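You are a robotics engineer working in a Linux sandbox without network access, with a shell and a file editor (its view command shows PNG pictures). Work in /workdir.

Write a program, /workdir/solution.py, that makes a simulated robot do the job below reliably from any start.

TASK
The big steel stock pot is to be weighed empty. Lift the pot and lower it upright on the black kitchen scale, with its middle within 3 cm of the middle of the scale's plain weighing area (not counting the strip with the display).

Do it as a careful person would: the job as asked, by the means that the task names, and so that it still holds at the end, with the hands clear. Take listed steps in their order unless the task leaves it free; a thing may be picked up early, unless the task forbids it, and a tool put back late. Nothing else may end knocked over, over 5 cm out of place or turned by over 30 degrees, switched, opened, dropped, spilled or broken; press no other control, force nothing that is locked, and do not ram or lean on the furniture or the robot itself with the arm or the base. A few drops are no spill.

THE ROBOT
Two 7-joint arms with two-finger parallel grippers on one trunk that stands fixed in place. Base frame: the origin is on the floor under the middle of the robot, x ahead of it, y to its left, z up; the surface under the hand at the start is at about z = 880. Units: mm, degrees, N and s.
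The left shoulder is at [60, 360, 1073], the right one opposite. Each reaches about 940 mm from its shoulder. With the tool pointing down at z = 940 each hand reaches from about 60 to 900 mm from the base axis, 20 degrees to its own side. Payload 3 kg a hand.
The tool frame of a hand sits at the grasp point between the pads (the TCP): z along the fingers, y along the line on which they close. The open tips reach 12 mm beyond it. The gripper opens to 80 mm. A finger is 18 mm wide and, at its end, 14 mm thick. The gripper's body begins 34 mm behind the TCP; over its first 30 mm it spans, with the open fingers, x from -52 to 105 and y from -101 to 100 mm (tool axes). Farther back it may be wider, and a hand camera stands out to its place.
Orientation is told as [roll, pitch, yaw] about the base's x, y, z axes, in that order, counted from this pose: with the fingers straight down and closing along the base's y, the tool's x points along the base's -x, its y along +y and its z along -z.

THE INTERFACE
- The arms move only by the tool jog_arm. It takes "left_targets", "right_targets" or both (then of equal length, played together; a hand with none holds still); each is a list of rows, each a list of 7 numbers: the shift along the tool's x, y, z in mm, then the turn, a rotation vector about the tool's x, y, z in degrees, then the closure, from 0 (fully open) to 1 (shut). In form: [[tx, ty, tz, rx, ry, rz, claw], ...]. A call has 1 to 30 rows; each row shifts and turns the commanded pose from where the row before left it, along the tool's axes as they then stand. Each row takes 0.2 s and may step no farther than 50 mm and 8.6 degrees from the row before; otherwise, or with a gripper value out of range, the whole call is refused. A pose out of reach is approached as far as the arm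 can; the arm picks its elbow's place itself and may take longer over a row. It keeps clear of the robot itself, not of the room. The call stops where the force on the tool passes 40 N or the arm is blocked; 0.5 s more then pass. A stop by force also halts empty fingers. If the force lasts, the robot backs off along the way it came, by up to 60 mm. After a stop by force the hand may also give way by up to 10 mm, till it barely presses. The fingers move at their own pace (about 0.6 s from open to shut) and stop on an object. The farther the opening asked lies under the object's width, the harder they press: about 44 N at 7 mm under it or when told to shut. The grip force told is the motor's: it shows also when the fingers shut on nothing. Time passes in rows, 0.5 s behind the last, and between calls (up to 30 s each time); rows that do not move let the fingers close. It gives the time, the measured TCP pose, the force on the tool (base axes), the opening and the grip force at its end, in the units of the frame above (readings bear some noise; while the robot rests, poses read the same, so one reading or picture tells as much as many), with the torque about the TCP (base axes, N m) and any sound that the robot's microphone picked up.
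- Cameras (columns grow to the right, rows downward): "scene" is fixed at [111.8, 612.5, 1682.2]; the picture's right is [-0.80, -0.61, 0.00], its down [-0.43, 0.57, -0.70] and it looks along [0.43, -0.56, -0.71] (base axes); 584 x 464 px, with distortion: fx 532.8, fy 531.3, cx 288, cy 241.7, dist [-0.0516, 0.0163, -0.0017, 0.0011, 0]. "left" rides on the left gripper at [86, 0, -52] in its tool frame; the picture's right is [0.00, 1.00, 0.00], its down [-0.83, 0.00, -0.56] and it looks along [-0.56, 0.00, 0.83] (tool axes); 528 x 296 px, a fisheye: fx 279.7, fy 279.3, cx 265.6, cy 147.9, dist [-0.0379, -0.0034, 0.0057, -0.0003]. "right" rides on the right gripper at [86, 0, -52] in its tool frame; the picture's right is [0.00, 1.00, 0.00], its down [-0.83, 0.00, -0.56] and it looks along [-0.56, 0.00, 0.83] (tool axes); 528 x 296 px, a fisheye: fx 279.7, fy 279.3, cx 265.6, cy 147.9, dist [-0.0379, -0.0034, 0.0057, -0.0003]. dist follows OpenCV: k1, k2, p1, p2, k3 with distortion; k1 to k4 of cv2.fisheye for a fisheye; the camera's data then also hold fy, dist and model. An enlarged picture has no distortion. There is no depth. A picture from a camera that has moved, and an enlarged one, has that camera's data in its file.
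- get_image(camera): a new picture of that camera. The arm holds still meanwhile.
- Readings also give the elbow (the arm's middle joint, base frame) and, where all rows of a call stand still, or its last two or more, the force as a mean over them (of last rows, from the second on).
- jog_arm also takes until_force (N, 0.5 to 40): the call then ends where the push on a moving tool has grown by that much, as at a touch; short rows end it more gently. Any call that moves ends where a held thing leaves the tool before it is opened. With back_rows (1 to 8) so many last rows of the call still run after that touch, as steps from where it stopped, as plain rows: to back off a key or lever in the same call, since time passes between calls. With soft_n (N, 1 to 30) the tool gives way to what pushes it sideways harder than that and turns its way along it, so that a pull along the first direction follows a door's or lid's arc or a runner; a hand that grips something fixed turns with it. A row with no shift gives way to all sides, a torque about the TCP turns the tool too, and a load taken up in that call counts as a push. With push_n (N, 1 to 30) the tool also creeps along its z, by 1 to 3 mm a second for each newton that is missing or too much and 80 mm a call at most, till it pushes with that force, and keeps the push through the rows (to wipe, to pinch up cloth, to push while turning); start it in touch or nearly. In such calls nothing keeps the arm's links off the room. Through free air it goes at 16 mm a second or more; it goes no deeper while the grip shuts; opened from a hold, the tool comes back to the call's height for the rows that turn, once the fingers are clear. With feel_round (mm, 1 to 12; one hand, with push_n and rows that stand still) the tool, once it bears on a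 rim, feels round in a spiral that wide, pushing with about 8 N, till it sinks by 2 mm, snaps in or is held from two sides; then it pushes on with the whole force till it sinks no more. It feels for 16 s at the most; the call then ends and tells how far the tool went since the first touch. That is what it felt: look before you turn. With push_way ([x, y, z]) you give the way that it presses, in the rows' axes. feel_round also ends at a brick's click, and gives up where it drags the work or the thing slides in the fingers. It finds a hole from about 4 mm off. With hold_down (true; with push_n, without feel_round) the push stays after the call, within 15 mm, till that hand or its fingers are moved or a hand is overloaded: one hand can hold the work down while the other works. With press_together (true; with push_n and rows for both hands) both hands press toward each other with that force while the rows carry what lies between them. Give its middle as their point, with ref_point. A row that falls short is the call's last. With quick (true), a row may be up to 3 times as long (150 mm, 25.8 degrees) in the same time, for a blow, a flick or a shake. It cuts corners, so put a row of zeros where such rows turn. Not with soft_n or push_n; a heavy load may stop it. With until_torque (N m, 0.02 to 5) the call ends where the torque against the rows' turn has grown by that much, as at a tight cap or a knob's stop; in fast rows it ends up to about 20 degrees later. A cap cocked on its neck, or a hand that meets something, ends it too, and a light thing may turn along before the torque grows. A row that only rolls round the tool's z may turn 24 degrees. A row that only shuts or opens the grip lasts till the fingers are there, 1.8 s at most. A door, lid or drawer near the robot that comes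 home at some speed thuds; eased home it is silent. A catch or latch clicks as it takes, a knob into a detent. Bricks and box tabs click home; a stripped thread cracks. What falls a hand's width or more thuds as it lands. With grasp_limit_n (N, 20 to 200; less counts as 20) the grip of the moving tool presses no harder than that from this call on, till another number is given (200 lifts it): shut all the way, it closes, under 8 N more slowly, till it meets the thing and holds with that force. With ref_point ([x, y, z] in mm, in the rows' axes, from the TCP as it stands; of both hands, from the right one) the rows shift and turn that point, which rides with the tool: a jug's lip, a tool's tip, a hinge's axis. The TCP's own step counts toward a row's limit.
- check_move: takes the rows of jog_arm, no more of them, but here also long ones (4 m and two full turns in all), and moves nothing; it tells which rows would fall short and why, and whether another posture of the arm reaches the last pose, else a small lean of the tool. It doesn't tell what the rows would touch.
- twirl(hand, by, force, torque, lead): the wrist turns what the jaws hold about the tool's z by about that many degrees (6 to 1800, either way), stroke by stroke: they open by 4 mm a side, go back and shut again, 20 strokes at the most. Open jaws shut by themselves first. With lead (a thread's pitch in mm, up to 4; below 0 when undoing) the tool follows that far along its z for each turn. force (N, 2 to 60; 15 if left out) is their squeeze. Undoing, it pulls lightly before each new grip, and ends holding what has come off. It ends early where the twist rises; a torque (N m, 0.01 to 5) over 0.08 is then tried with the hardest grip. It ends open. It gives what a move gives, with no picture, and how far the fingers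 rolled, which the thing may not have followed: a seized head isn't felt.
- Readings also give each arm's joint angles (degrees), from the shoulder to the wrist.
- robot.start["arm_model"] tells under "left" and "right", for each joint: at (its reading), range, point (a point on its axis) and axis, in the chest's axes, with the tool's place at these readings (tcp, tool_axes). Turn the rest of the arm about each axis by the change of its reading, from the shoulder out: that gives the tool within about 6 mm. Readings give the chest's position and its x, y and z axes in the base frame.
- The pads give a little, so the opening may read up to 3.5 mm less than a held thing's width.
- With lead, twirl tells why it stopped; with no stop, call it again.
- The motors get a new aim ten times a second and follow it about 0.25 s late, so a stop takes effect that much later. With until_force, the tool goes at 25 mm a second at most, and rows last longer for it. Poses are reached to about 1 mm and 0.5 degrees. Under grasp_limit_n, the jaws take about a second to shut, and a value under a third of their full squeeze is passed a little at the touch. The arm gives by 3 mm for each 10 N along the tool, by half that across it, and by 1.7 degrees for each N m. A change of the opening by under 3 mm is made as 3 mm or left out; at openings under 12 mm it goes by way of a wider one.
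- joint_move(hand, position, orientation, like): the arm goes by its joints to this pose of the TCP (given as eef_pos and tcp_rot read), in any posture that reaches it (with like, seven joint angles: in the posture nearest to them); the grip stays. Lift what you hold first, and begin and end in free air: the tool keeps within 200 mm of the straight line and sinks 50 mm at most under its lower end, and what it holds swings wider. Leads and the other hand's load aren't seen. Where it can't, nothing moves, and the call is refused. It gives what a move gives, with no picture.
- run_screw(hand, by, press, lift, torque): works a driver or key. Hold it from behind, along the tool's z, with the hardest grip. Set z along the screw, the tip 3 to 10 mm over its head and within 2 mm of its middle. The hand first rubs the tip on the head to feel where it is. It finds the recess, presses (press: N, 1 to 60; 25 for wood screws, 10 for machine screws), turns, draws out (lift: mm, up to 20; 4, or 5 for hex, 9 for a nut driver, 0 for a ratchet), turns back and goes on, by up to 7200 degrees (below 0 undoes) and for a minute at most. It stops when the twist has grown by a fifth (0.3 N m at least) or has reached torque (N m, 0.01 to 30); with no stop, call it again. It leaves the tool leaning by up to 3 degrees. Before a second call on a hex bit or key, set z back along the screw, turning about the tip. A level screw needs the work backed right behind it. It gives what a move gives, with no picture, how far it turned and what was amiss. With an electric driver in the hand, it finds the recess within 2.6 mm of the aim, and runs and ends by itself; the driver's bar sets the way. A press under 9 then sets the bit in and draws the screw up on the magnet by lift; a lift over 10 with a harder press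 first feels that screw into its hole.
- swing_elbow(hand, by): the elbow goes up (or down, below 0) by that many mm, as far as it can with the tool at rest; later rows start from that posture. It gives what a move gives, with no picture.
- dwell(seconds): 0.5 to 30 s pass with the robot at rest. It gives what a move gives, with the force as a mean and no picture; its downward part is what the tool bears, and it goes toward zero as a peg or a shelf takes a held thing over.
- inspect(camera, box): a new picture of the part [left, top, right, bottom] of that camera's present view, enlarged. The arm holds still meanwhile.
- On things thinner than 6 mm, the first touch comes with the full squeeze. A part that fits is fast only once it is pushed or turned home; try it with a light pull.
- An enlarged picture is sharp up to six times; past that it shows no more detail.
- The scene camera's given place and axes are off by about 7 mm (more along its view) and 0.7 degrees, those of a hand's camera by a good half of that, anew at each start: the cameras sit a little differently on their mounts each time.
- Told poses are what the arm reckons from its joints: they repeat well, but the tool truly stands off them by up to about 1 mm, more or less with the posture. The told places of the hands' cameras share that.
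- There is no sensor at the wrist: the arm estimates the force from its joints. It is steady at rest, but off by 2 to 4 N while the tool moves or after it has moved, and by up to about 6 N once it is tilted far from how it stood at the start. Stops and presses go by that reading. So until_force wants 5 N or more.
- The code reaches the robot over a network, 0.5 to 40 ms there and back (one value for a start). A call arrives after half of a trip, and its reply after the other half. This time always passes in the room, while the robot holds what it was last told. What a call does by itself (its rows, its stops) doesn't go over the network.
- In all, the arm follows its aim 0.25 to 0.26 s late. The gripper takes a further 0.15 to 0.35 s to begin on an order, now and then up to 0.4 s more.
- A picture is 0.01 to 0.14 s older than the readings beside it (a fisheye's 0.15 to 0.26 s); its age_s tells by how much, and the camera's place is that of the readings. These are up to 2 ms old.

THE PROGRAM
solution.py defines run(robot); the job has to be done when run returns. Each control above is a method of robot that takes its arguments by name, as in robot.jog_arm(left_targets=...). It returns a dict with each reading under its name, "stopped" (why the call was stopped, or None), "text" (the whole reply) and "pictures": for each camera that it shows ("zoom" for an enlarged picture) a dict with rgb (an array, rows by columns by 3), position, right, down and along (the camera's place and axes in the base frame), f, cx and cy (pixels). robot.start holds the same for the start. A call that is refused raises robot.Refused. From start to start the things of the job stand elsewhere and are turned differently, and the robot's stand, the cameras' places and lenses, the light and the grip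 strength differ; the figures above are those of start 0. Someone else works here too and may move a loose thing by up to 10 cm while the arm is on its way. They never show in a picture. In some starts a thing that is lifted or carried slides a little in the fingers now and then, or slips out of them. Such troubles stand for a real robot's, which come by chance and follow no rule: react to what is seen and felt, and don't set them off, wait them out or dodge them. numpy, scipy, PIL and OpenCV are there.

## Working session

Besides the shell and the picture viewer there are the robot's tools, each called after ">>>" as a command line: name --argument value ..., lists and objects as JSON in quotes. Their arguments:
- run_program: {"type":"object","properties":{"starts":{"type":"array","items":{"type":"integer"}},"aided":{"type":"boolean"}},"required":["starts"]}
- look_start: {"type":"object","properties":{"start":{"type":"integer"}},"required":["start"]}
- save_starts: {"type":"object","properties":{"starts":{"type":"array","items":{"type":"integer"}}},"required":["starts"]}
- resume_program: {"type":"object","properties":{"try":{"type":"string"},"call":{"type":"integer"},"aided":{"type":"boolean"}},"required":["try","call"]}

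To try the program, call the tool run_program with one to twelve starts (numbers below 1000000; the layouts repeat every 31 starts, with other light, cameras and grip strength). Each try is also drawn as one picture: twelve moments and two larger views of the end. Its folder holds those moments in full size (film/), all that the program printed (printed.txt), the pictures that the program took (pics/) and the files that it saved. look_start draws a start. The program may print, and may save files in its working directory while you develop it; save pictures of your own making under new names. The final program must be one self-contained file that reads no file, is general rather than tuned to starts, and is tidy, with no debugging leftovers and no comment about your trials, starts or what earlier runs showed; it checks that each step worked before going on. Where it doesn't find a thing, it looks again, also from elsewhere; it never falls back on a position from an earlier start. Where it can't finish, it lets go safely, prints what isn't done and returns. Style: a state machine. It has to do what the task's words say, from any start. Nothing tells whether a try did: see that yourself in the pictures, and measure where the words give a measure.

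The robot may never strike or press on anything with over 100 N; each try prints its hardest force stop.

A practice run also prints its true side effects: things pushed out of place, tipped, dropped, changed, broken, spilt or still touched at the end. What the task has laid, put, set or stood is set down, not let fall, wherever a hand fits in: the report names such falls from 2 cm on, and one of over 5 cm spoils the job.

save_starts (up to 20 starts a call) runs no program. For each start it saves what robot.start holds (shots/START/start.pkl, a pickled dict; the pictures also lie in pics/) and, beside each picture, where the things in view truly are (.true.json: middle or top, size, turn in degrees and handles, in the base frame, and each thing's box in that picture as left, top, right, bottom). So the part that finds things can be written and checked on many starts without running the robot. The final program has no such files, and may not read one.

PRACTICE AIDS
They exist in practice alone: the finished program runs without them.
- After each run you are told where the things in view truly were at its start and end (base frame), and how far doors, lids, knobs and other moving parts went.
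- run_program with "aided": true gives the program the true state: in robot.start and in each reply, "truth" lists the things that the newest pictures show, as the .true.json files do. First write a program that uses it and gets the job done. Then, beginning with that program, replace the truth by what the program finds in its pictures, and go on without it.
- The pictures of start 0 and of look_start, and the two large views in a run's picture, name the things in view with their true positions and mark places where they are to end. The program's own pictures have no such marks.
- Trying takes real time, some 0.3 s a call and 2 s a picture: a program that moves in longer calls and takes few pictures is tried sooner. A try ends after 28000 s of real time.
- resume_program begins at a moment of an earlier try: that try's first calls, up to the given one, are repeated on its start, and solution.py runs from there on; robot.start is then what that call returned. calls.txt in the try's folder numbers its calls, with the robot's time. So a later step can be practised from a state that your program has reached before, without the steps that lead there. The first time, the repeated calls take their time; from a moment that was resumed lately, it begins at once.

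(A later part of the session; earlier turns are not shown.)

>>> run_program --starts '[1,2,3,4,5,6,7,8,9,10,11,12]' --aided true

```text
start 1: the program ran to its end; ended at 28 s after 31 calls; force stops 0; side effects: none; picture: runs/003_start1/film.png
truly, at the start (base frame, mm): stock pot middle [483.0, 205.0, 976.0], turned -90.0 degrees; kitchen scale pan top [598.0, -86.0, 898.0], turned -90.0 degrees; kitchen scale tare button middle [494.0, -141.0, 899.0], slid to -0.0 (shut 0.0, open 2.0); kitchen scale middle [580.0, -86.0, 889.0], turned -90.0 degrees; dessert spoon middle [360.0, -281.0, 887.0], turned 0.0 degrees; fork middle [300.0, -246.0, 886.0], turned 0.0 degrees; coffee cup middle [818.0, 307.0, 913.0], turned -148.0 degrees; beaker middle [750.0, -206.0, 935.0], turned -90.0 degrees; hardness meter middle [547.0, -319.0, 889.0], turned -93.0 degrees; hardness meter power button middle [543.0, -400.0, 902.0], slid to -0.0 (shut 0.0, open 4.0); probe thermometer middle [627.0, -319.0, 889.0], turned -86.0 degrees
truly, at the end (base frame, mm): stock pot middle [607.0, -83.0, 994.0], turned -91.0 degrees; kitchen scale pan top [598.0, -86.0, 898.0], turned -90.0 degrees
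truly, parts that move: kitchen scale tare button slides from 0 (shut) to 2 (open) mm: -0 at the start, -0 to -0 on the way, -0 at the end; hardness meter power button slides from 0 (shut) to 4 (open) mm: -0 at the start, -0 to -0 on the way, -0 at the end; spoon drawer slides from 0 (shut) to 368 (open) mm: 0 at the start, 0 to 0 on the way, 0 at the end; fork drawer slides from 0 (shut) to 368 (open) mm: 0 at the start, 0 to 0 on the way, 0 at the end; probe thermometer power button slides from 0 (shut) to 4 (open) mm: -0 at the start, -0 to -0 on the way, -0 at the end
6] F [-1.4, -2.6, -9.3] T [0.11, -0.01, -0.55] w 4.5 25.7
    r [544.5, -54.1, 1088.0] [0.0, 0.1, 0.3] F [-0.7, 3.6, -9.0] T [0.09, -0.27, 0.13] w 4.5 26.1
      TRUE pot [545.0, 61.0, 1011.0] -90.0 0 scale [580.0, -86.0, 889.0] -90.0
      TRUE pot [545.0, 61.0, 1011.0] -90.0 0 scale [580.0, -86.0, 889.0] -90.0
carry t 16.9 stop None
    l [576.9, 105.1, 1087.7] [0.0, 0.3, -0.5] F [-1.0, -1.4, -9.4] T [-0.04, 0.08, -0.44] w 4.5 26.0
    r [574.3, -125.3, 1088.1] [0.1, 0.0, 0.1] F [0.5, 4.9, -7.5] T [-0.03, -0.19, 0.08] w 4.5 26.0
      TRUE pot [575.0, -10.0, 1011.0] -91.0 0 scale [580.0, -86.0, 889.0] -90.0
carry t 18.4 stop None
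    l [607.9, 33.2, 1087.1] [-0.1, 0.4, -0.5] F [-1.7, -2.1, -8.1] T [-0.26, 0.05, -0.33] w 4.5 25.8
    r [605.2, -197.1, 1087.9] [0.0, -0.1, 0.1] F [-1.1, 5.9, -8.1] T [-0.09, -0.42, 0.11] w 4.5 26.2
      TRUE pot [606.0, -82.0, 1011.0] -91.0 0 scale [580.0, -86.0, 889.0] -90.0
      TRUE pot [606.0, -82.0, 1011.0] -91.0 0 scale [580.0, -86.0, 889.0] -90.0
lower t 21.0 stop stopped in row 10 (left hand): the force on the tool changed by as much as was asked; the commanded pose now lies on the row's line, as far along as the tool got
    l [608.6, 32.7, 1070.0] [0.0, 0.3, -0.9] F [-0.5, -2.1, -7.2] T [0.03, -0.07, -0.41] w 4.5 25.8
    r [605.8, -197.8, 1070.2] [0.1, 0.1, 0.0] F [0.2, 2.0, -6.0] T [0.13, 0.05, 0.01] w 4.5 25.5
      TRUE pot [606.0, -83.0, 994.0] -91.0 0 scale [580.0, -86.0, 889.0] -90.0
open t 22.5 stop None
    l [608.7, 32.3, 1070.3] [0.0, 0.3, -0.6] F [-0.7, -0.7, -1.3] T [0.24, -0.22, -0.17] w 22.5 0.0
    r [605.8, -198.2, 1070.4] [0.1, 0.1, 0.0] F [0.5, -0.6, -1.8] T [0.07, 0.02, -0.04] w 22.5 0.0
      TRUE pot [607.0, -83.0, 994.0] -91.0 0 scale [580.0, -86.0, 889.0] -90.0
away t 23.8 stop None
    l [608.3, 35.1, 1140.0] [0.2, -0.1, -0.1] F [0.7, 0.8, -1.3] T [0.11, 0.07, -0.19] w 22.5 0.0
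    r [605.2, -198.5, 1140.9] [0.1, 0.1, 0.0] F [-1.4, -1.0, -3.5] T [0.16, -0.15, 0.03] w 22.5 0.0
open t 25.3 stop None
    l [608.2, 35.1, 1139.9] [0.2, -0.1, -0.1] F [0.4, 0.9, -0.8] T [0.1, 0.03, -0.17] w 79.5 0.0
    r [605.1, -198.6, 1140.7] [0.1, 0.1, 0.0] F [-1.7, -0.8, -2.9] T [0.12, -0.17, 0.01] w 80.0 0.0
look t 28.4 stop None
    l [300.6, 220.3, 1340.1] [-0.2, 0.1, -0.2] F [-1.1, -0.5, -1.0] T [0.15, -0.1, -0.19] w 79.5 0.1
    r [330.4, -79.5, 1338.9] [0.1, -0.1, 0.0] F [-1.2, -1.0, -0.9] T [0.09, -0.06, -0.01] w 80.0 0.0
      TRUE pot [607.0, -83.0, 994.0] -91.0 0 scale [580.0, -86.0, 889.0] -90.0

start 2: the program ran to its end; ended at 28 s after 31 calls; force stops 0; side effects: none; picture: runs/003_start2/film.png
truly, at the start (base frame, mm): stock pot middle [573.0, 183.0, 976.0], turned -90.0 degrees; kitchen scale pan top [598.0, -94.0, 898.0], turned -90.0 degrees; kitchen scale tare button middle [494.0, -149.0, 899.0], slid to -0.0 (shut 0.0, open 2.0); kitchen scale middle [580.0, -94.0, 889.0], turned -90.0 degrees; beaker middle [750.0, -214.0, 935.0], turned -90.0 degrees; dessert spoon middle [360.0, -289.0, 887.0], turned 0.0 degrees; hardness meter middle [547.0, -327.0, 889.0], turned -93.0 degrees; fork middle [300.0, -254.0, 886.0], turned 0.0 degrees; probe thermometer middle [627.0, -327.0, 889.0], turned -86.0 degrees; hardness meter power button middle [543.0, -408.0, 902.0], slid to -0.0 (shut 0.0, open 4.0); coffee cup middle [818.0, 299.0, 913.0], turned -148.0 degrees; probe thermometer power button middle [632.0, -408.0, 902.0], slid to -0.0 (shut 0.0, open 4.0); highball glass middle [780.0, -344.0, 952.0], turned -90.0 degrees; spray bottle trigger middle [932.0, -248.0, 1105.0], turned to -0.0 degrees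 (shut 0.0, open 20.0); small shallow steel pan middle [860.0, -54.0, 912.0], turned -90.0 degrees; soup bowl middle [875.0, 151.0, 907.0], turned 64.0 degrees
truly, at the end (base frame, mm): stock pot middle [607.0, -90.0, 994.0], turned -91.0 degrees; kitchen scale pan top [598.0, -94.0, 898.0], turned -90.0 degrees
truly, parts that move: kitchen scale tare button slides from 0 (shut) to 2 (open) mm: -0 at the start, -0 to -0 on the way, -0 at the end; hardness meter power button slides from 0 (shut) to 4 (open) mm: -0 at the start, -0 to -0 on the way, -0 at the end; probe thermometer power button slides from 0 (shut) to 4 (open) mm: -0 at the start, -0 to -0 on the way, -0 at the end; spray bottle trigger turns from 0 (shut) to 20 (open) degrees: -0 at the start, -0 to -0 on the way, -0 at the end
 0.3, -0.8] F [-1.8, -2.9, -7.8] T [-0.43, -0.04, -0.15] w 4.4 29.9
    r [589.3, -68.6, 1083.8] [-0.1, 0.1, 0.0] F [2.5, 4.3, -9.2] T [-0.04, 0.21, 0.03] w 4.4 29.7
      TRUE pot [590.0, 46.0, 1008.0] -91.0 0 scale [580.0, -94.0, 889.0] -90.0
      TRUE pot [590.0, 46.0, 1008.0] -91.0 0 scale [580.0, -94.0, 889.0] -90.0
carry t 17.3 stop None
    l [600.0, 93.2, 1086.3] [0.0, 0.3, -0.8] F [-0.4, -3.0, -7.4] T [-0.36, 0.21, -0.31] w 4.4 30.0
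    r [596.8, -136.7, 1083.4] [-0.1, 0.1, -0.1] F [1.6, 5.2, -7.8] T [-0.15, -0.1, 0.0] w 4.4 30.1
      TRUE pot [598.0, -22.0, 1007.0] -91.0 0 scale [580.0, -94.0, 889.0] -90.0
carry t 18.8 stop None
    l [608.8, 25.7, 1085.9] [-0.1, 0.4, -0.8] F [-2.3, -3.4, -7.5] T [-0.36, 0.04, -0.26] w 4.4 30.0
    r [604.9, -204.3, 1083.3] [-0.1, 0.0, -0.3] F [3.6, 5.3, -9.5] T [-0.35, 0.13, -0.19] w 4.4 30.3
      TRUE pot [607.0, -89.0, 1007.0] -91.0 0 scale [580.0, -94.0, 889.0] -90.0
      TRUE pot [607.0, -89.0, 1007.0] -91.0 0 scale [580.0, -94.0, 889.0] -90.0
lower t 20.8 stop stopped in row 7 (left hand): the force on the tool changed by as much as was asked; the commanded pose now lies on the row's line, as far along as the tool got
    l [608.6, 24.7, 1073.0] [0.0, 0.4, -0.9] F [0.5, -2.1, -5.9] T [-0.22, 0.07, -0.22] w 4.4 29.6
    r [605.2, -205.1, 1069.6] [0.0, 0.0, -0.3] F [0.6, 1.8, -2.3] T [0.05, 0.01, 0.03] w 4.4 29.9
      TRUE pot [607.0, -90.0, 994.0] -91.0 0 scale [580.0, -94.0, 889.0] -90.0
open t 21.9 stop None
    l [610.5, 27.0, 1073.4] [0.3, -0.1, -0.4] F [1.0, 0.3, -0.5] T [-0.25, 0.01, -0.14] w 22.4 0.1
    r [604.9, -206.5, 1070.7] [0.1, 0.0, 0.2] F [0.3, -0.1, 0.1] T [-0.17, 0.11, 0.08] w 22.4 0.1
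      TRUE pot [607.0, -90.0, 994.0] -91.0 0 scale [580.0, -94.0, 889.0] -90.0
away t 23.2 stop None
    l [610.1, 27.2, 1142.6] [0.3, -0.1, -0.3] F [0.7, -1.0, -0.7] T [0.06, -0.08, 0.02] w 22.4 0.0
    r [604.7, -206.3, 1140.3] [0.1, 0.0, 0.2] F [0.5, -0.4, 0.3] T [-0.12, -0.04, 0.03] w 22.4 0.1
open t 24.7 stop None
    l [610.0, 27.3, 1142.6] [0.3, -0.1, -0.3] F [0.4, -0.8, -0.6] T [0.03, -0.12, 0.0] w 80.0 0.0
    r [604.6, -206.3, 1140.2] [0.1, 0.0, 0.2] F [0.3, -0.4, 0.5] T [-0.13, -0.08, 0.03] w 80.0 0.2
look t 28.4 stop None
    l [299.4, 219.7, 1339.8] [0.1, 0.0, 0.3] F [0.7, -1.1, 0.4] T [0.01, 0.09, 0.14] w 80.0 0.1
    r [330.8, -79.2, 1340.1] [0.0, -0.2, -0.4] F [1.1, -0.2, 0.5] T [-0.12, 0.15, -0.04] w 80.0 0.1
      TRUE pot [607.0, -90.0, 994.0] -91.0 0 scale [580.0, -94.0, 889.0] -90.0

start 3: the program ran to its end; ended at 29 s after 31 calls; force stops 0; side effects: none; picture: runs/003_start3/film.png
truly, at the start (base frame, mm): stock pot middle [491.0, 161.0, 976.0], turned -90.0 degrees; kitchen scale pan top [598.0, -95.0, 898.0], turned -90.0 degrees; kitchen scale tare button middle [494.0, -150.0, 899.0], slid to -0.0 (shut 0.0, open 2.0); kitchen scale middle [580.0, -95.0, 889.0], turned -90.0 degrees; beaker middle [750.0, -215.0, 935.0], turned -90.0 degrees; hardness meter middle [547.0, -328.0, 889.0], turned -93.0 degrees; dessert spoon middle [360.0, -290.0, 887.0], turned 0.0 degrees; probe thermometer middle [627.0, -328.0, 889.0], turned -86.0 degrees; hardness meter power button middle [543.0, -409.0, 902.0], slid to -0.0 (shut 0.0, open 4.0); probe thermometer power button middle [632.0, -409.0, 902.0], slid to -0.0 (shut 0.0, open 4.0); highball glass middle [780.0, -345.0, 952.0], turned -90.0 degrees; coffee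 cup middle [818.0, 297.0, 913.0], turned -148.0 degrees; fork middle [300.0, -255.0, 886.0], turned 0.0 degrees; spray bottle trigger middle [932.0, -249.0, 1105.0], turned to -0.0 degrees (shut 0.0, open 20.0); soup bowl middle [875.0, 150.0, 907.0], turned 64.0 degrees; spray bottle middle [920.0, -215.0, 1015.0], turned 110.0 degrees
truly, at the end (base frame, mm): stock pot middle [606.0, -91.0, 994.0], turned -90.0 degrees; kitchen scale pan top [598.0, -95.0, 898.0], turned -90.0 degrees
truly, parts that move: kitchen scale tare button slides from 0 (shut) to 2 (open) mm: -0 at the start, -0 to -0 on the way, -0 at the end; hardness meter power button slides from 0 (shut) to 4 (open) mm: -0 at the start, -0 to -0 on the way, -0 at the end; probe thermometer power button slides from 0 (shut) to 4 (open) mm: -0 at the start, -0 to -0 on the way, -0 at the end; spray bottle trigger turns from 0 (shut) to 20 (open) degrees: -0 at the start, -0 to -0 on the way, -0 at the end; spoon drawer slides from 0 (shut) to 368 (open) mm: 0 at the start, 0 to 0 on the way, 0 at the end; fork drawer slides from 0 (shut) to 368 (open) mm: 0 at the start, 0 to 0 on the way, 0 at the end
 0.3] F [-0.1, 5.1, -0.9] T [-0.33, 0.09, -0.03] w 8.8 40.8
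    r [549.1, -77.9, 1086.3] [-1.1, -0.4, 0.2] F [1.2, -2.0, -12.7] T [-0.97, 0.08, 0.03] w 4.9 40.2
      TRUE pot [549.0, 32.0, 1001.0] -90.0 4 scale [580.0, -95.0, 889.0] -90.0
      TRUE pot [549.0, 32.0, 1001.0] -90.0 4 scale [580.0, -95.0, 889.0] -90.0
carry t 17.4 stop None
    l [575.8, 93.4, 1085.6] [-0.9, -0.1, 0.4] F [0.2, 4.3, -1.4] T [-0.41, 0.05, 0.11] w 8.8 40.2
    r [577.4, -139.2, 1085.0] [-1.1, -0.4, 0.3] F [0.0, -3.1, -11.1] T [-0.85, -0.08, -0.04] w 4.9 40.1
      TRUE pot [577.0, -30.0, 1000.0] -90.0 4 scale [580.0, -95.0, 889.0] -90.0
carry t 18.9 stop None
    l [604.9, 32.3, 1086.3] [-0.9, -0.2, 0.2] F [0.1, 6.0, 3.2] T [-0.52, -0.12, -0.16] w 8.6 39.5
    r [606.2, -200.5, 1084.1] [-1.1, -0.2, 0.2] F [0.9, -3.2, -13.3] T [-0.92, 0.13, -0.07] w 4.9 40.5
      TRUE pot [606.0, -91.0, 999.0] -90.0 4 scale [580.0, -95.0, 889.0] -90.0
      TRUE pot [606.0, -91.0, 999.0] -90.0 4 scale [580.0, -95.0, 889.0] -90.0
lower t 20.4 stop stopped in row 4 (left hand): the force on the tool changed by as much as was asked; the commanded pose now lies on the row's line, as far along as the tool got
    l [604.9, 31.5, 1086.7] [-1.4, -0.3, 0.3] F [0.7, 3.1, 3.3] T [-0.5, 0.14, -0.06] w 8.5 39.5
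    r [606.5, -201.6, 1081.1] [-1.5, -0.3, 0.4] F [1.7, -2.6, -10.3] T [-0.72, 0.09, 0.0] w 4.5 40.5
      TRUE pot [606.0, -90.0, 998.0] -90.0 3 scale [580.0, -95.0, 889.0] -90.0
open t 22.3 stop None
    l [605.2, 32.0, 1086.7] [-1.9, -0.1, 0.2] F [-0.4, 0.5, 0.8] T [0.06, -0.03, -0.14] w 22.2 0.1
    r [607.0, -200.1, 1081.4] [-0.5, -0.3, 0.3] F [2.2, -0.9, 1.2] T [0.05, 0.21, -0.01] w 22.6 0.1
      TRUE pot [606.0, -92.0, 994.0] -90.0 0 scale [580.0, -95.0, 889.0] -90.0
away t 24.4 stop None
    l [604.0, 29.0, 1155.1] [-0.3, -0.2, 0.2] F [0.0, 0.0, 0.6] T [0.1, -0.02, -0.06] w 22.2 0.0
    r [605.6, -200.6, 1150.2] [0.0, -0.4, 0.2] F [0.0, 1.6, -0.5] T [-0.23, -0.06, 0.02] w 22.6 0.2
open t 25.7 stop None
    l [604.2, 29.1, 1155.0] [-0.3, -0.2, 0.2] F [0.1, 0.4, 1.0] T [0.07, -0.07, 0.0] w 79.6 0.0
    r [605.8, -200.5, 1150.2] [0.1, -0.5, 0.2] F [-0.5, 2.0, -0.2] T [-0.28, -0.11, -0.03] w 80.0 0.1
look t 29.2 stop None
    l [302.0, 219.8, 1341.6] [-0.1, 0.2, 0.1] F [0.1, -0.1, 0.6] T [0.13, 0.01, -0.12] w 79.6 0.0
    r [331.2, -78.7, 1340.0] [-0.2, 0.2, -0.1] F [0.4, 0.0, 1.9] T [0.04, -0.04, -0.06] w 80.0 0.0
      TRUE pot [606.0, -91.0, 994.0] -90.0 0 scale [580.0, -95.0, 889.0] -90.0

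start 4: the program ran to its end; ended at 28 s after 31 calls; force stops 0; side effects: none; picture: runs/003_start4/film.png
truly, at the start (base frame, mm): stock pot middle [395.0, 279.0, 976.0], turned -90.0 degrees; kitchen scale pan top [648.0, -6.0, 898.0], turned -90.0 degrees; kitchen scale tare button middle [544.0, -61.0, 899.0], slid to -0.0 (shut 0.0, open 2.0); dessert spoon middle [410.0, -201.0, 887.0], turned 0.0 degrees; fork middle [350.0, -166.0, 886.0], turned 0.0 degrees; kitchen scale middle [630.0, -6.0, 889.0], turned -90.0 degrees; hardness meter middle [597.0, -239.0, 889.0], turned -93.0 degrees; hardness meter power button middle [593.0, -320.0, 902.0], slid to -0.0 (shut 0.0, open 4.0); probe thermometer middle [677.0, -239.0, 889.0], turned -86.0 degrees; beaker middle [800.0, -126.0, 935.0], turned -90.0 degrees; probe thermometer power button middle [682.0, -320.0, 902.0], slid to -0.0 (shut 0.0, open 4.0); highball glass middle [830.0, -256.0, 952.0], turned -90.0 degrees
truly, at the end (base frame, mm): stock pot middle [656.0, -2.0, 994.0], turned -91.0 degrees
truly, parts that move: kitchen scale tare button slides from 0 (shut) to 2 (open) mm: -0 at the start, -0 to -0 on the way, -0 at the end; hardness meter power button slides from 0 (shut) to 4 (open) mm: -0 at the start, -0 to -0 on the way, -0 at the end; probe thermometer power button slides from 0 (shut) to 4 (open) mm: -0 at the start, -0 to -0 on the way, -0 at the end; spoon drawer slides from 0 (shut) to 368 (open) mm: 0 at the start, 0 to 0 on the way, 0 at the end; fork drawer slides from 0 (shut) to 368 (open) mm: 0 at the start, 0 to 0 on the way, 0 at the end
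.2, -0.5] F [-1.9, -6.3, -9.1] T [0.16, 0.03, -0.31] w 4.4 36.0
    r [524.0, 23.2, 1086.4] [0.2, -0.1, 0.0] F [2.5, 7.6, -7.3] T [-0.07, 0.07, -0.03] w 4.3 36.4
      TRUE pot [525.0, 139.0, 1010.0] -91.0 0 scale [630.0, -6.0, 889.0] -90.0
      TRUE pot [525.0, 139.0, 1010.0] -91.0 0 scale [630.0, -6.0, 889.0] -90.0
carry t 17.2 stop None
    l [592.2, 183.1, 1088.0] [0.1, 0.3, -0.6] F [-2.3, -3.5, -8.2] T [0.06, 0.03, -0.28] w 4.3 36.1
    r [590.0, -47.4, 1086.7] [0.2, -0.2, 0.0] F [2.0, 4.7, -6.9] T [0.11, -0.03, -0.15] w 4.3 36.5
      TRUE pot [591.0, 68.0, 1011.0] -91.0 0 scale [630.0, -6.0, 889.0] -90.0
carry t 18.7 stop None
    l [657.0, 113.6, 1087.4] [0.2, 0.4, -0.6] F [-3.2, -4.7, -8.7] T [0.05, 0.07, -0.39] w 4.3 36.1
    r [654.6, -116.8, 1086.1] [0.3, -0.3, -0.1] F [1.8, 6.0, -6.9] T [-0.04, -0.17, -0.07] w 4.3 36.3
      TRUE pot [656.0, -1.0, 1010.0] -91.0 0 scale [630.0, -6.0, 889.0] -90.0
      TRUE pot [656.0, -1.0, 1010.0] -91.0 0 scale [630.0, -6.0, 889.0] -90.0
lower t 21.2 stop stopped in row 10 (left hand): the force on the tool changed by as much as was asked; the commanded pose now lies on the row's line, as far along as the tool got
    l [657.7, 113.8, 1071.0] [0.1, 0.4, -0.7] F [-1.6, -2.5, -4.8] T [0.13, 0.03, -0.33] w 4.3 36.0
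    r [655.1, -116.8, 1070.0] [0.2, -0.2, -0.1] F [0.9, 4.0, -2.0] T [0.05, -0.01, -0.19] w 4.3 36.3
      TRUE pot [656.0, -2.0, 994.0] -91.0 0 scale [630.0, -6.0, 889.0] -90.0
open t 22.4 stop None
    l [658.8, 116.4, 1070.8] [0.0, 0.1, 0.2] F [0.6, -0.1, -0.7] T [0.11, -0.02, -0.09] w 22.4 0.0
    r [654.7, -118.9, 1070.2] [0.2, -0.2, -0.1] F [1.1, 0.4, -0.6] T [0.18, 0.22, -0.1] w 22.4 0.0
      TRUE pot [656.0, -2.0, 994.0] -91.0 0 scale [630.0, -6.0, 889.0] -90.0
away t 23.7 stop None
    l [658.8, 116.1, 1141.5] [0.0, 0.1, 0.3] F [-0.6, -1.3, -1.9] T [0.11, -0.08, -0.11] w 22.4 0.0
    r [654.8, -118.6, 1139.9] [0.2, -0.2, -0.1] F [-0.3, 0.2, -1.0] T [-0.01, -0.09, 0.13] w 22.4 0.0
open t 25.2 stop None
    l [658.8, 116.0, 1141.1] [0.0, 0.1, 0.2] F [-1.0, -1.4, -1.1] T [0.13, -0.1, -0.1] w 80.0 0.1
    r [655.2, -118.7, 1140.1] [0.2, -0.1, -0.1] F [-0.9, 1.9, -0.4] T [-0.11, -0.27, 0.09] w 80.0 0.0
look t 28.0 stop None
    l [300.2, 221.1, 1338.6] [-0.3, -0.5, -0.2] F [0.6, -0.5, -0.6] T [0.12, 0.07, -0.02] w 80.0 0.1
    r [330.5, -79.7, 1340.5] [-0.1, 0.0, -0.2] F [1.9, -1.2, -0.3] T [0.27, 0.1, 0.05] w 80.0 0.1
      TRUE pot [656.0, -2.0, 994.0] -91.0 0 scale [630.0, -6.0, 889.0] -90.0

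start 5: the program ran to its end; ended at 30 s after 31 calls; force stops 0; side effects: none; picture: runs/003_start5/film.png
truly, at the start (base frame, mm): stock pot middle [440.0, 240.0, 976.0], turned -90.0 degrees; kitchen scale pan top [598.0, -30.0, 898.0], turned -90.0 degrees; kitchen scale tare button middle [494.0, -85.0, 899.0], slid to -0.0 (shut 0.0, open 2.0); kitchen scale middle [580.0, -30.0, 889.0], turned -90.0 degrees; dessert spoon middle [360.0, -225.0, 887.0], turned 0.0 degrees; fork middle [300.0, -190.0, 886.0], turned 0.0 degrees; hardness meter middle [547.0, -263.0, 889.0], turned -93.0 degrees; hardness meter power button middle [543.0, -344.0, 902.0], slid to -0.0 (shut 0.0, open 4.0); beaker middle [750.0, -150.0, 935.0], turned -90.0 degrees; coffee cup middle [818.0, 362.0, 913.0], turned -148.0 degrees; probe thermometer middle [627.0, -263.0, 889.0], turned -86.0 degrees; probe thermometer power button middle [632.0, -344.0, 902.0], slid to -0.0 (shut 0.0, open 4.0)
truly, at the end (base frame, mm): stock pot middle [606.0, -26.0, 994.0], turned -90.0 degrees
truly, parts that move: kitchen scale tare button slides from 0 (shut) to 2 (open) mm: -0 at the start, -0 to -0 on the way, -0 at the end; hardness meter power button slides from 0 (shut) to 4 (open) mm: -0 at the start, -0 to -0 on the way, -0 at the end; probe thermometer power button slides from 0 (shut) to 4 (open) mm: -0 at the start, -0 to -0 on the way, -0 at the end; spoon drawer slides from 0 (shut) to 368 (open) mm: 0 at the start, 0 to 0 on the way, 0 at the end; fork drawer slides from 0 (shut) to 368 (open) mm: 0 at the start, 0 to 0 on the way, 0 at the end
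l [521.7, 222.6, 1087.0] [-0.2, 0.2, 0.2] F [2.3, 2.6, -6.0] T [-0.36, 0.19, 0.45] w 4.4 39.0
    r [522.4, -8.5, 1087.8] [-0.1, 0.3, 0.1] F [-2.1, -1.6, -8.4] T [0.12, 0.08, -0.1] w 4.3 39.2
      TRUE pot [522.0, 107.0, 1011.0] -90.0 0 scale [580.0, -30.0, 889.0] -90.0
      TRUE pot [522.0, 107.0, 1011.0] -90.0 0 scale [580.0, -30.0, 889.0] -90.0
carry t 17.1 stop None
    l [564.0, 156.4, 1086.9] [-0.2, 0.2, 0.1] F [2.8, 1.2, -6.0] T [-0.16, 0.22, 0.49] w 4.4 39.0
    r [564.7, -74.5, 1087.7] [-0.1, 0.3, 0.0] F [0.2, -0.8, -8.1] T [0.13, 0.16, -0.18] w 4.3 38.8
      TRUE pot [565.0, 41.0, 1011.0] -90.0 0 scale [580.0, -30.0, 889.0] -90.0
carry t 18.6 stop None
    l [605.0, 89.0, 1086.7] [-0.1, 0.2, 0.2] F [2.4, 1.3, -5.8] T [-0.15, 0.32, 0.34] w 4.4 39.1
    r [606.5, -141.9, 1087.2] [0.0, 0.3, 0.2] F [-1.9, -0.5, -9.2] T [-0.19, 0.0, -0.12] w 4.3 38.3
      TRUE pot [606.0, -27.0, 1011.0] -90.0 0 scale [580.0, -30.0, 889.0] -90.0
      TRUE pot [606.0, -27.0, 1011.0] -90.0 0 scale [580.0, -30.0, 889.0] -90.0
lower t 21.1 stop stopped in row 10 (right hand): the force on the tool changed by as much as was asked; the commanded pose now lies on the row's line, as far along as the tool got
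    l [605.4, 89.2, 1070.2] [0.0, 0.1, 0.1] F [1.6, 1.3, -5.9] T [-0.2, 0.04, 0.39] w 4.4 39.3
    r [606.2, -142.1, 1070.0] [0.1, 0.3, 0.1] F [-0.7, -0.7, -7.2] T [0.27, 0.03, -0.08] w 4.3 38.8
      TRUE pot [606.0, -26.0, 994.0] -90.0 0 scale [580.0, -30.0, 889.0] -90.0
open t 22.4 stop None
    l [604.4, 89.1, 1070.0] [0.0, 0.1, 0.1] F [0.9, 0.9, 0.3] T [-0.12, 0.13, 0.03] w 22.4 0.1
    r [606.3, -142.1, 1070.1] [0.1, 0.3, 0.1] F [0.0, -1.3, 0.2] T [0.18, -0.07, 0.05] w 22.3 0.1
      TRUE pot [606.0, -26.0, 994.0] -90.0 0 scale [580.0, -30.0, 889.0] -90.0
away t 23.7 stop None
    l [604.6, 89.3, 1139.8] [0.0, 0.1, 0.1] F [0.8, 0.6, 0.8] T [0.04, 0.06, 0.05] w 22.4 0.0
    r [605.7, -141.7, 1139.7] [0.1, 0.2, 0.1] F [1.5, 0.6, 0.4] T [-0.1, 0.12, -0.09] w 22.3 0.1
open t 26.2 stop None
    l [604.5, 89.4, 1139.7] [0.0, 0.1, 0.1] F [0.7, 0.6, 0.9] T [0.01, 0.02, 0.04] w 79.4 0.1
    r [606.3, -142.0, 1139.8] [0.1, 0.2, 0.1] F [0.4, 0.8, 0.6] T [-0.02, -0.04, 0.01] w 79.6 0.1
look t 29.5 stop None
    l [301.3, 219.0, 1340.9] [0.0, 0.2, 0.1] F [0.8, -0.2, -1.3] T [0.06, 0.11, 0.05] w 79.4 0.2
    r [331.1, -79.5, 1339.2] [0.1, -0.1, 0.0] F [0.1, -1.2, 1.8] T [0.1, 0.09, 0.0] w 79.6 0.0
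      TRUE pot [606.0, -26.0, 994.0] -90.0 0 scale [580.0, -30.0, 889.0] -90.0

start 6: the program ran to its end; ended at 28 s after 34 calls; force stops 0; side effects: juice glass was pushed out of place; scale was pushed out of place; hardness meter was pushed out of place; thermometer was pushed out of place; test beaker was pushed out of place; picture: runs/003_start6/film.png
truly, at the start (base frame, mm): stock pot middle [466.0, 251.0, 976.0], turned -90.0 degrees; kitchen scale pan top [598.0, -49.0, 898.0], turned -90.0 degrees; beaker middle [750.0, -169.0, 935.0], turned -90.0 degrees; kitchen scale tare button middle [494.0, -104.0, 899.0], slid to -0.0 (shut 0.0, open 2.0); kitchen scale middle [580.0, -49.0, 889.0], turned -90.0 degrees; hardness meter middle [547.0, -282.0, 889.0], turned -93.0 degrees; highball glass middle [780.0, -299.0, 952.0], turned -90.0 degrees; probe thermometer middle [627.0, -282.0, 889.0], turned -86.0 degrees; probe thermometer power button middle [632.0, -363.0, 902.0], slid to -0.0 (shut 0.0, open 4.0); hardness meter power button middle [543.0, -363.0, 902.0], slid to -0.0 (shut 0.0, open 4.0); spray bottle trigger middle [932.0, -203.0, 1105.0], turned to -0.0 degrees (shut 0.0, open 20.0); dessert spoon middle [360.0, -244.0, 887.0], turned 0.0 degrees; coffee cup middle [818.0, 343.0, 913.0], turned -148.0 degrees; spray bottle middle [920.0, -169.0, 1015.0], turned 110.0 degrees; fork middle [300.0, -209.0, 886.0], turned 0.0 degrees; pint glass middle [900.0, -299.0, 955.0], turned -90.0 degrees
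truly, at the end (base frame, mm): stock pot middle [673.0, -143.0, 976.0], turned -101.0 degrees; kitchen scale middle [745.0, -333.0, 889.0], turned -68.0 degrees; spray bottle trigger middle [932.0, -203.0, 1105.0], turned to -0.0 degrees (shut 0.0, open 20.0); beaker middle [866.0, -224.0, 935.0], turned -59.0 degrees; kitchen scale tare button middle [686.0, -416.0, 899.0], slid to -0.0 (shut 0.0, open 2.0); hardness meter middle [563.0, -314.0, 889.0], turned 147.0 degrees; small shallow steel pan middle [860.0, -9.0, 912.0], turned -90.0 degrees; pint glass middle [902.0, -301.0, 955.0], turned -90.0 degrees; hardness meter power button middle [495.0, -270.0, 905.0], slid to -0.0 (shut 0.0, open 4.0); spray bottle middle [920.0, -169.0, 1015.0], turned 110.0 degrees; probe thermometer middle [735.0, -447.0, 892.0], turned -158.0 degrees; probe thermometer power button middle [660.0, -479.0, 904.0], slid to -0.0 (shut 0.0, open 4.0); left glass brush middle [790.0, -550.0, 1013.0], turned to 0.0 degrees (shut 0.0, open 360.0); highball glass middle [895.0, -450.0, 952.0], turned -78.0 degrees; soup bowl middle [875.0, 196.0, 907.0], turned 64.0 degrees; dessert spoon middle [360.0, -244.0, 887.0], turned 0.0 degrees
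truly, parts that move: kitchen scale tare button slides from 0 (shut) to 2 (open) mm: -0 at the start, -0 to -0 on the way, -0 at the end; probe thermometer power button slides from 0 (shut) to 4 (open) mm: -0 at the start, -0 to -0 on the way, -0 at the end; hardness meter power button slides from 0 (shut) to 4 (open) mm: -0 at the start, -0 to -0 on the way, -0 at the end; spray bottle trigger turns from 0 (shut) to 20 (open) degrees: -0 at the start, -0 to -0 on the way, -0 at the end; spoon drawer slides from 0 (shut) to 368 (open) mm: 0 at the start, 0 to 0 on the way, 0 at the end; fork drawer slides from 0 (shut) to 368 (open) mm: 0 at the start, 0 to 0 on the way, 0 at the end; left glass brush turns from 0 (shut) to 360 (open) degrees: 0 at the start, 0 to 0 on the way, 0 at the end
 889.0] -81.0
      TRUE pot [521.0, 115.0, 979.0] -98.0 2 scale [585.0, -77.0, 889.0] -81.0
carry t 18.5 stop None
    l [578.5, 133.0, 1082.6] [-0.3, 0.3, -0.7] F [-2.0, 3.2, -3.2] T [-0.18, 0.22, -0.18] w 8.2 38.0
    r [580.9, -100.1, 1086.3] [0.1, -0.2, 0.2] F [0.4, 0.1, -0.5] T [-0.02, 0.08, 0.08] w 0.0 29.3
      TRUE pot [561.0, 21.0, 979.0] -100.0 2 scale [651.0, -162.0, 890.0] -53.0
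carry t 20.8 stop None
    l [692.6, -33.1, 1084.0] [-0.5, 0.2, -1.0] F [-3.7, 4.9, -0.2] T [-0.15, 0.01, -0.54] w 8.2 38.0
    r [692.5, -266.4, 1086.6] [0.0, -0.2, 0.2] F [-0.6, 0.2, 0.3] T [0.0, -0.25, 0.14] w 0.0 29.5
      TRUE pot [673.0, -145.0, 979.0] -101.0 2 scale [744.0, -331.0, 889.0] -67.0
      TRUE pot [673.0, -145.0, 979.0] -101.0 2 scale [744.0, -331.0, 889.0] -67.0
lower t 22.3 stop stopped in row 4 (left hand): the force on the tool changed by as much as was asked; the commanded pose now lies on the row's line, as far along as the tool got
    l [692.6, -32.1, 1081.1] [-0.6, 0.2, -1.2] F [-3.2, 6.0, -0.5] T [-0.22, -0.12, -0.44] w 8.2 38.1
    r [692.9, -266.1, 1084.0] [0.0, -0.1, 0.2] F [-1.0, -0.1, -1.2] T [0.02, -0.27, 0.17] w 0.0 29.1
      TRUE pot [674.0, -145.0, 978.0] -101.0 1 scale [745.0, -333.0, 889.0] -68.0
open t 24.6 stop None
    l [692.6, -32.0, 1080.9] [-0.6, 0.1, -1.2] F [0.5, 0.1, -0.8] T [-0.12, 0.03, 0.01] w 22.2 0.0
    r [693.1, -267.4, 1083.9] [0.0, -0.2, 0.2] F [0.2, -0.9, -0.5] T [0.15, -0.08, 0.11] w 21.8 0.1
      TRUE pot [673.0, -143.0, 976.0] -101.0 0 scale [745.0, -333.0, 889.0] -68.0
away t 25.9 stop stopped in row 4 (right hand): the arm was blocked (hand on something outside); the commanded pose is now the measured one
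    l [693.6, -33.6, 1114.0] [0.2, 0.3, -0.2] F [0.3, -1.2, 0.4] T [0.19, -0.02, 0.07] w 22.2 0.0
    r [691.9, -267.7, 1116.2] [0.0, 0.2, 0.2] F [-0.3, -0.6, -0.8] T [0.02, -0.12, -0.02] w 21.8 0.1
open t 27.4 stop None
    l [693.7, -33.4, 1113.7] [0.3, 0.4, -0.2] F [0.2, -1.2, 0.4] T [0.2, -0.02, 0.05] w 79.6 0.1
    r [691.9, -267.6, 1116.2] [0.0, 0.3, 0.2] F [-0.3, -0.6, -0.9] T [0.01, -0.13, -0.02] w 80.0 0.0
look t 28.3 stop stopped in row 2 (right hand): the arm was blocked; the commanded pose is now the measured one
    l [685.8, -27.9, 1115.1] [0.3, 0.6, -0.2] F [1.0, -0.8, -1.0] T [0.1, 0.16, -0.01] w 79.6 0.0
    r [683.8, -265.4, 1118.0] [0.0, 0.4, 0.2] F [0.0, 0.9, -1.4] T [-0.03, -0.04, -0.16] w 80.0 0.0
      TRUE pot [673.0, -143.0, 976.0] -101.0 0 scale [745.0, -333.0, 889.0] -68.0

start 7: the program ran to its end; ended at 28 s after 31 calls; force stops 0; side effects: none; picture: runs/003_start7/film.png
truly, at the start (base frame, mm): stock pot middle [543.0, 200.0, 976.0], turned -90.0 degrees; kitchen scale pan top [598.0, -57.0, 898.0], turned -90.0 degrees; kitchen scale tare button middle [494.0, -112.0, 899.0], slid to -0.0 (shut 0.0, open 2.0); kitchen scale middle [580.0, -57.0, 889.0], turned -90.0 degrees; beaker middle [750.0, -177.0, 935.0], turned -90.0 degrees; hardness meter middle [547.0, -290.0, 889.0], turned -93.0 degrees; probe thermometer middle [627.0, -290.0, 889.0], turned -86.0 degrees; dessert spoon middle [360.0, -252.0, 887.0], turned 0.0 degrees; hardness meter power button middle [543.0, -371.0, 902.0], slid to -0.0 (shut 0.0, open 4.0); highball glass middle [780.0, -307.0, 952.0], turned -90.0 degrees; probe thermometer power button middle [632.0, -371.0, 902.0], slid to -0.0 (shut 0.0, open 4.0); fork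 middle [300.0, -217.0, 886.0], turned 0.0 degrees; spray bottle trigger middle [932.0, -212.0, 1105.0], turned to -0.0 degrees (shut 0.0, open 20.0); spray bottle middle [920.0, -178.0, 1015.0], turned 110.0 degrees; coffee cup middle [818.0, 335.0, 913.0], turned -148.0 degrees; small shallow steel pan middle [860.0, -17.0, 912.0], turned -90.0 degrees
truly, at the end (base frame, mm): stock pot middle [607.0, -53.0, 994.0], turned -90.0 degrees; kitchen scale pan top [598.0, -57.0, 898.0], turned -90.0 degrees
truly, parts that move: kitchen scale tare button slides from 0 (shut) to 2 (open) mm: -0 at the start, -0 to -0 on the way, -0 at the end; hardness meter power button slides from 0 (shut) to 4 (open) mm: -0 at the start, -0 to -0 on the way, -0 at the end; probe thermometer power button slides from 0 (shut) to 4 (open) mm: -0 at the start, -0 to -0 on the way, -0 at the end; spray bottle trigger turns from 0 (shut) to 20 (open) degrees: -0 at the start, -0 to -0 on the way, -0 at the end
, 0.3, -0.3] F [-1.0, -4.3, -10.3] T [0.07, -0.13, -0.41] w 4.3 42.8
    r [575.4, -41.5, 1087.9] [-0.1, 0.1, 0.0] F [1.9, 2.9, -8.1] T [0.0, 0.24, 0.02] w 4.3 41.5
      TRUE pot [575.0, 74.0, 1011.0] -90.0 0 scale [580.0, -57.0, 889.0] -90.0
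      TRUE pot [575.0, 74.0, 1011.0] -90.0 0 scale [580.0, -57.0, 889.0] -90.0
carry t 17.3 stop None
    l [592.1, 125.6, 1086.3] [-0.3, 0.3, -0.3] F [-1.9, -4.8, -9.9] T [0.25, -0.01, -0.49] w 4.3 41.7
    r [591.3, -105.1, 1087.7] [-0.2, 0.1, -0.1] F [3.1, 3.5, -9.1] T [-0.12, 0.16, 0.01] w 4.3 41.9
      TRUE pot [591.0, 10.0, 1011.0] -90.0 0 scale [580.0, -57.0, 889.0] -90.0
carry t 18.8 stop None
    l [607.9, 62.3, 1086.4] [-0.2, 0.4, -0.4] F [-3.3, -2.8, -7.6] T [-0.05, 0.01, -0.51] w 4.3 42.2
    r [606.3, -168.3, 1087.5] [-0.1, 0.0, -0.2] F [4.4, 4.6, -9.6] T [-0.2, 0.23, -0.14] w 4.3 42.3
      TRUE pot [607.0, -53.0, 1011.0] -90.0 0 scale [580.0, -57.0, 889.0] -90.0
      TRUE pot [607.0, -53.0, 1011.0] -90.0 0 scale [580.0, -57.0, 889.0] -90.0
lower t 21.3 stop stopped in row 10 (left hand): the force on the tool changed by as much as was asked; the commanded pose now lies on the row's line, as far along as the tool got
    l [608.2, 61.7, 1070.1] [-0.1, 0.4, -0.6] F [-1.2, -2.9, -4.7] T [0.01, -0.13, -0.31] w 4.3 42.1
    r [606.9, -168.8, 1070.2] [0.1, 0.0, -0.3] F [3.3, 1.3, -7.1] T [0.02, 0.28, 0.1] w 4.3 42.0
      TRUE pot [607.0, -53.0, 994.0] -90.0 0 scale [580.0, -57.0, 889.0] -90.0
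open t 22.4 stop None
    l [608.4, 63.2, 1070.1] [0.0, 0.3, 0.0] F [0.3, -1.2, -1.3] T [0.26, -0.08, -0.02] w 22.4 0.0
    r [605.6, -168.9, 1070.4] [0.1, 0.0, 0.2] F [2.4, 0.6, -0.5] T [-0.08, 0.27, 0.03] w 22.4 0.0
      TRUE pot [607.0, -53.0, 994.0] -90.0 0 scale [580.0, -57.0, 889.0] -90.0
away t 23.7 stop None
    l [608.6, 63.6, 1139.8] [-0.1, 0.3, 0.0] F [2.2, -0.2, -2.9] T [-0.02, 0.03, 0.0] w 22.4 0.1
    r [605.8, -168.5, 1140.3] [0.1, 0.0, 0.2] F [0.1, 1.3, -1.6] T [-0.11, 0.17, 0.05] w 22.4 0.0
open t 25.2 stop None
    l [607.9, 63.3, 1140.3] [-0.1, 0.3, 0.0] F [-0.4, -1.1, -2.8] T [0.01, -0.24, 0.06] w 79.7 0.0
    r [605.6, -168.6, 1140.2] [0.1, 0.1, 0.2] F [-0.1, 1.4, -1.2] T [-0.11, 0.13, 0.04] w 79.9 0.0
look t 27.7 stop None
    l [298.8, 219.3, 1338.2] [-0.3, -0.2, 0.1] F [0.8, -1.6, -1.8] T [0.16, 0.01, 0.05] w 79.7 0.0
    r [329.6, -79.3, 1340.2] [0.0, -0.1, 0.1] F [1.7, 0.1, -1.8] T [-0.02, 0.26, 0.02] w 79.9 0.0
      TRUE pot [607.0, -53.0, 994.0] -90.0 0 scale [580.0, -57.0, 889.0] -90.0

start 8: the program ran to its end; ended at 30 s after 34 calls; force stops 0; side effects: none; picture: runs/003_start8/film.png
truly, at the start (base frame, mm): stock pot middle [446.0, 194.0, 976.0], turned -90.0 degrees; kitchen scale pan top [598.0, -90.0, 898.0], turned -90.0 degrees; beaker middle [750.0, -210.0, 935.0], turned -90.0 degrees; spray bottle trigger middle [932.0, -244.0, 1105.0], turned to -0.0 degrees (shut 0.0, open 20.0); highball glass middle [780.0, -340.0, 952.0], turned -90.0 degrees; kitchen scale middle [580.0, -90.0, 889.0], turned -90.0 degrees; kitchen scale tare button middle [494.0, -145.0, 899.0], slid to -0.0 (shut 0.0, open 2.0); probe thermometer middle [627.0, -323.0, 889.0], turned -86.0 degrees; probe thermometer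 power button middle [632.0, -404.0, 902.0], slid to -0.0 (shut 0.0, open 4.0); hardness meter middle [547.0, -323.0, 889.0], turned -93.0 degrees; spray bottle middle [920.0, -210.0, 1015.0], turned 110.0 degrees; hardness meter power button middle [543.0, -404.0, 902.0], slid to -0.0 (shut 0.0, open 4.0); pint glass middle [900.0, -340.0, 955.0], turned -90.0 degrees; left glass brush middle [790.0, -550.0, 1013.0], turned to 0.0 degrees (shut 0.0, open 360.0); dessert spoon middle [360.0, -285.0, 887.0], turned 0.0 degrees; small shallow steel pan middle [860.0, -50.0, 912.0], turned -90.0 degrees
truly, at the end (base frame, mm): stock pot middle [606.0, -85.0, 994.0], turned -90.0 degrees; kitchen scale pan top [598.0, -90.0, 898.0], turned -90.0 degrees
truly, parts that move: spray bottle trigger turns from 0 (shut) to 20 (open) degrees: -0 at the start, -0 to -0 on the way, -0 at the end; kitchen scale tare button slides from 0 (shut) to 2 (open) mm: -0 at the start, -0 to -0 on the way, -0 at the end; probe thermometer power button slides from 0 (shut) to 4 (open) mm: -0 at the start, -0 to -0 on the way, -0 at the end; hardness meter power button slides from 0 (shut) to 4 (open) mm: -0 at the start, -0 to -0 on the way, -0 at the end; left glass brush turns from 0 (shut) to 360 (open) degrees: 0 at the start, 0 to 0 on the way, 0 at the end; spoon drawer slides from 0 (shut) to 368 (open) mm: 0 at the start, 0 to 0 on the way, 0 at the end; fork drawer slides from 0 (shut) to 368 (open) mm: 0 at the start, 0 to 0 on the way, 0 at the end
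1, 0.2] F [1.4, 0.1, -5.1] T [-0.33, 0.08, 0.27] w 4.3 27.8
    r [522.9, -92.6, 1088.8] [-0.1, 0.3, -0.3] F [0.4, 3.1, -7.2] T [-0.14, -0.02, -0.04] w 4.3 28.1
      TRUE pot [522.0, 22.0, 1011.0] -90.0 0 scale [580.0, -90.0, 889.0] -90.0
      TRUE pot [522.0, 22.0, 1011.0] -90.0 0 scale [580.0, -90.0, 889.0] -90.0
carry t 19.7 stop None
    l [564.3, 83.3, 1087.9] [-0.1, 0.0, 0.1] F [2.2, 1.5, -6.1] T [-0.19, 0.03, 0.2] w 4.3 28.3
    r [565.2, -147.1, 1089.3] [0.0, 0.2, -0.2] F [-0.9, 2.1, -5.6] T [-0.01, -0.12, 0.07] w 4.3 27.5
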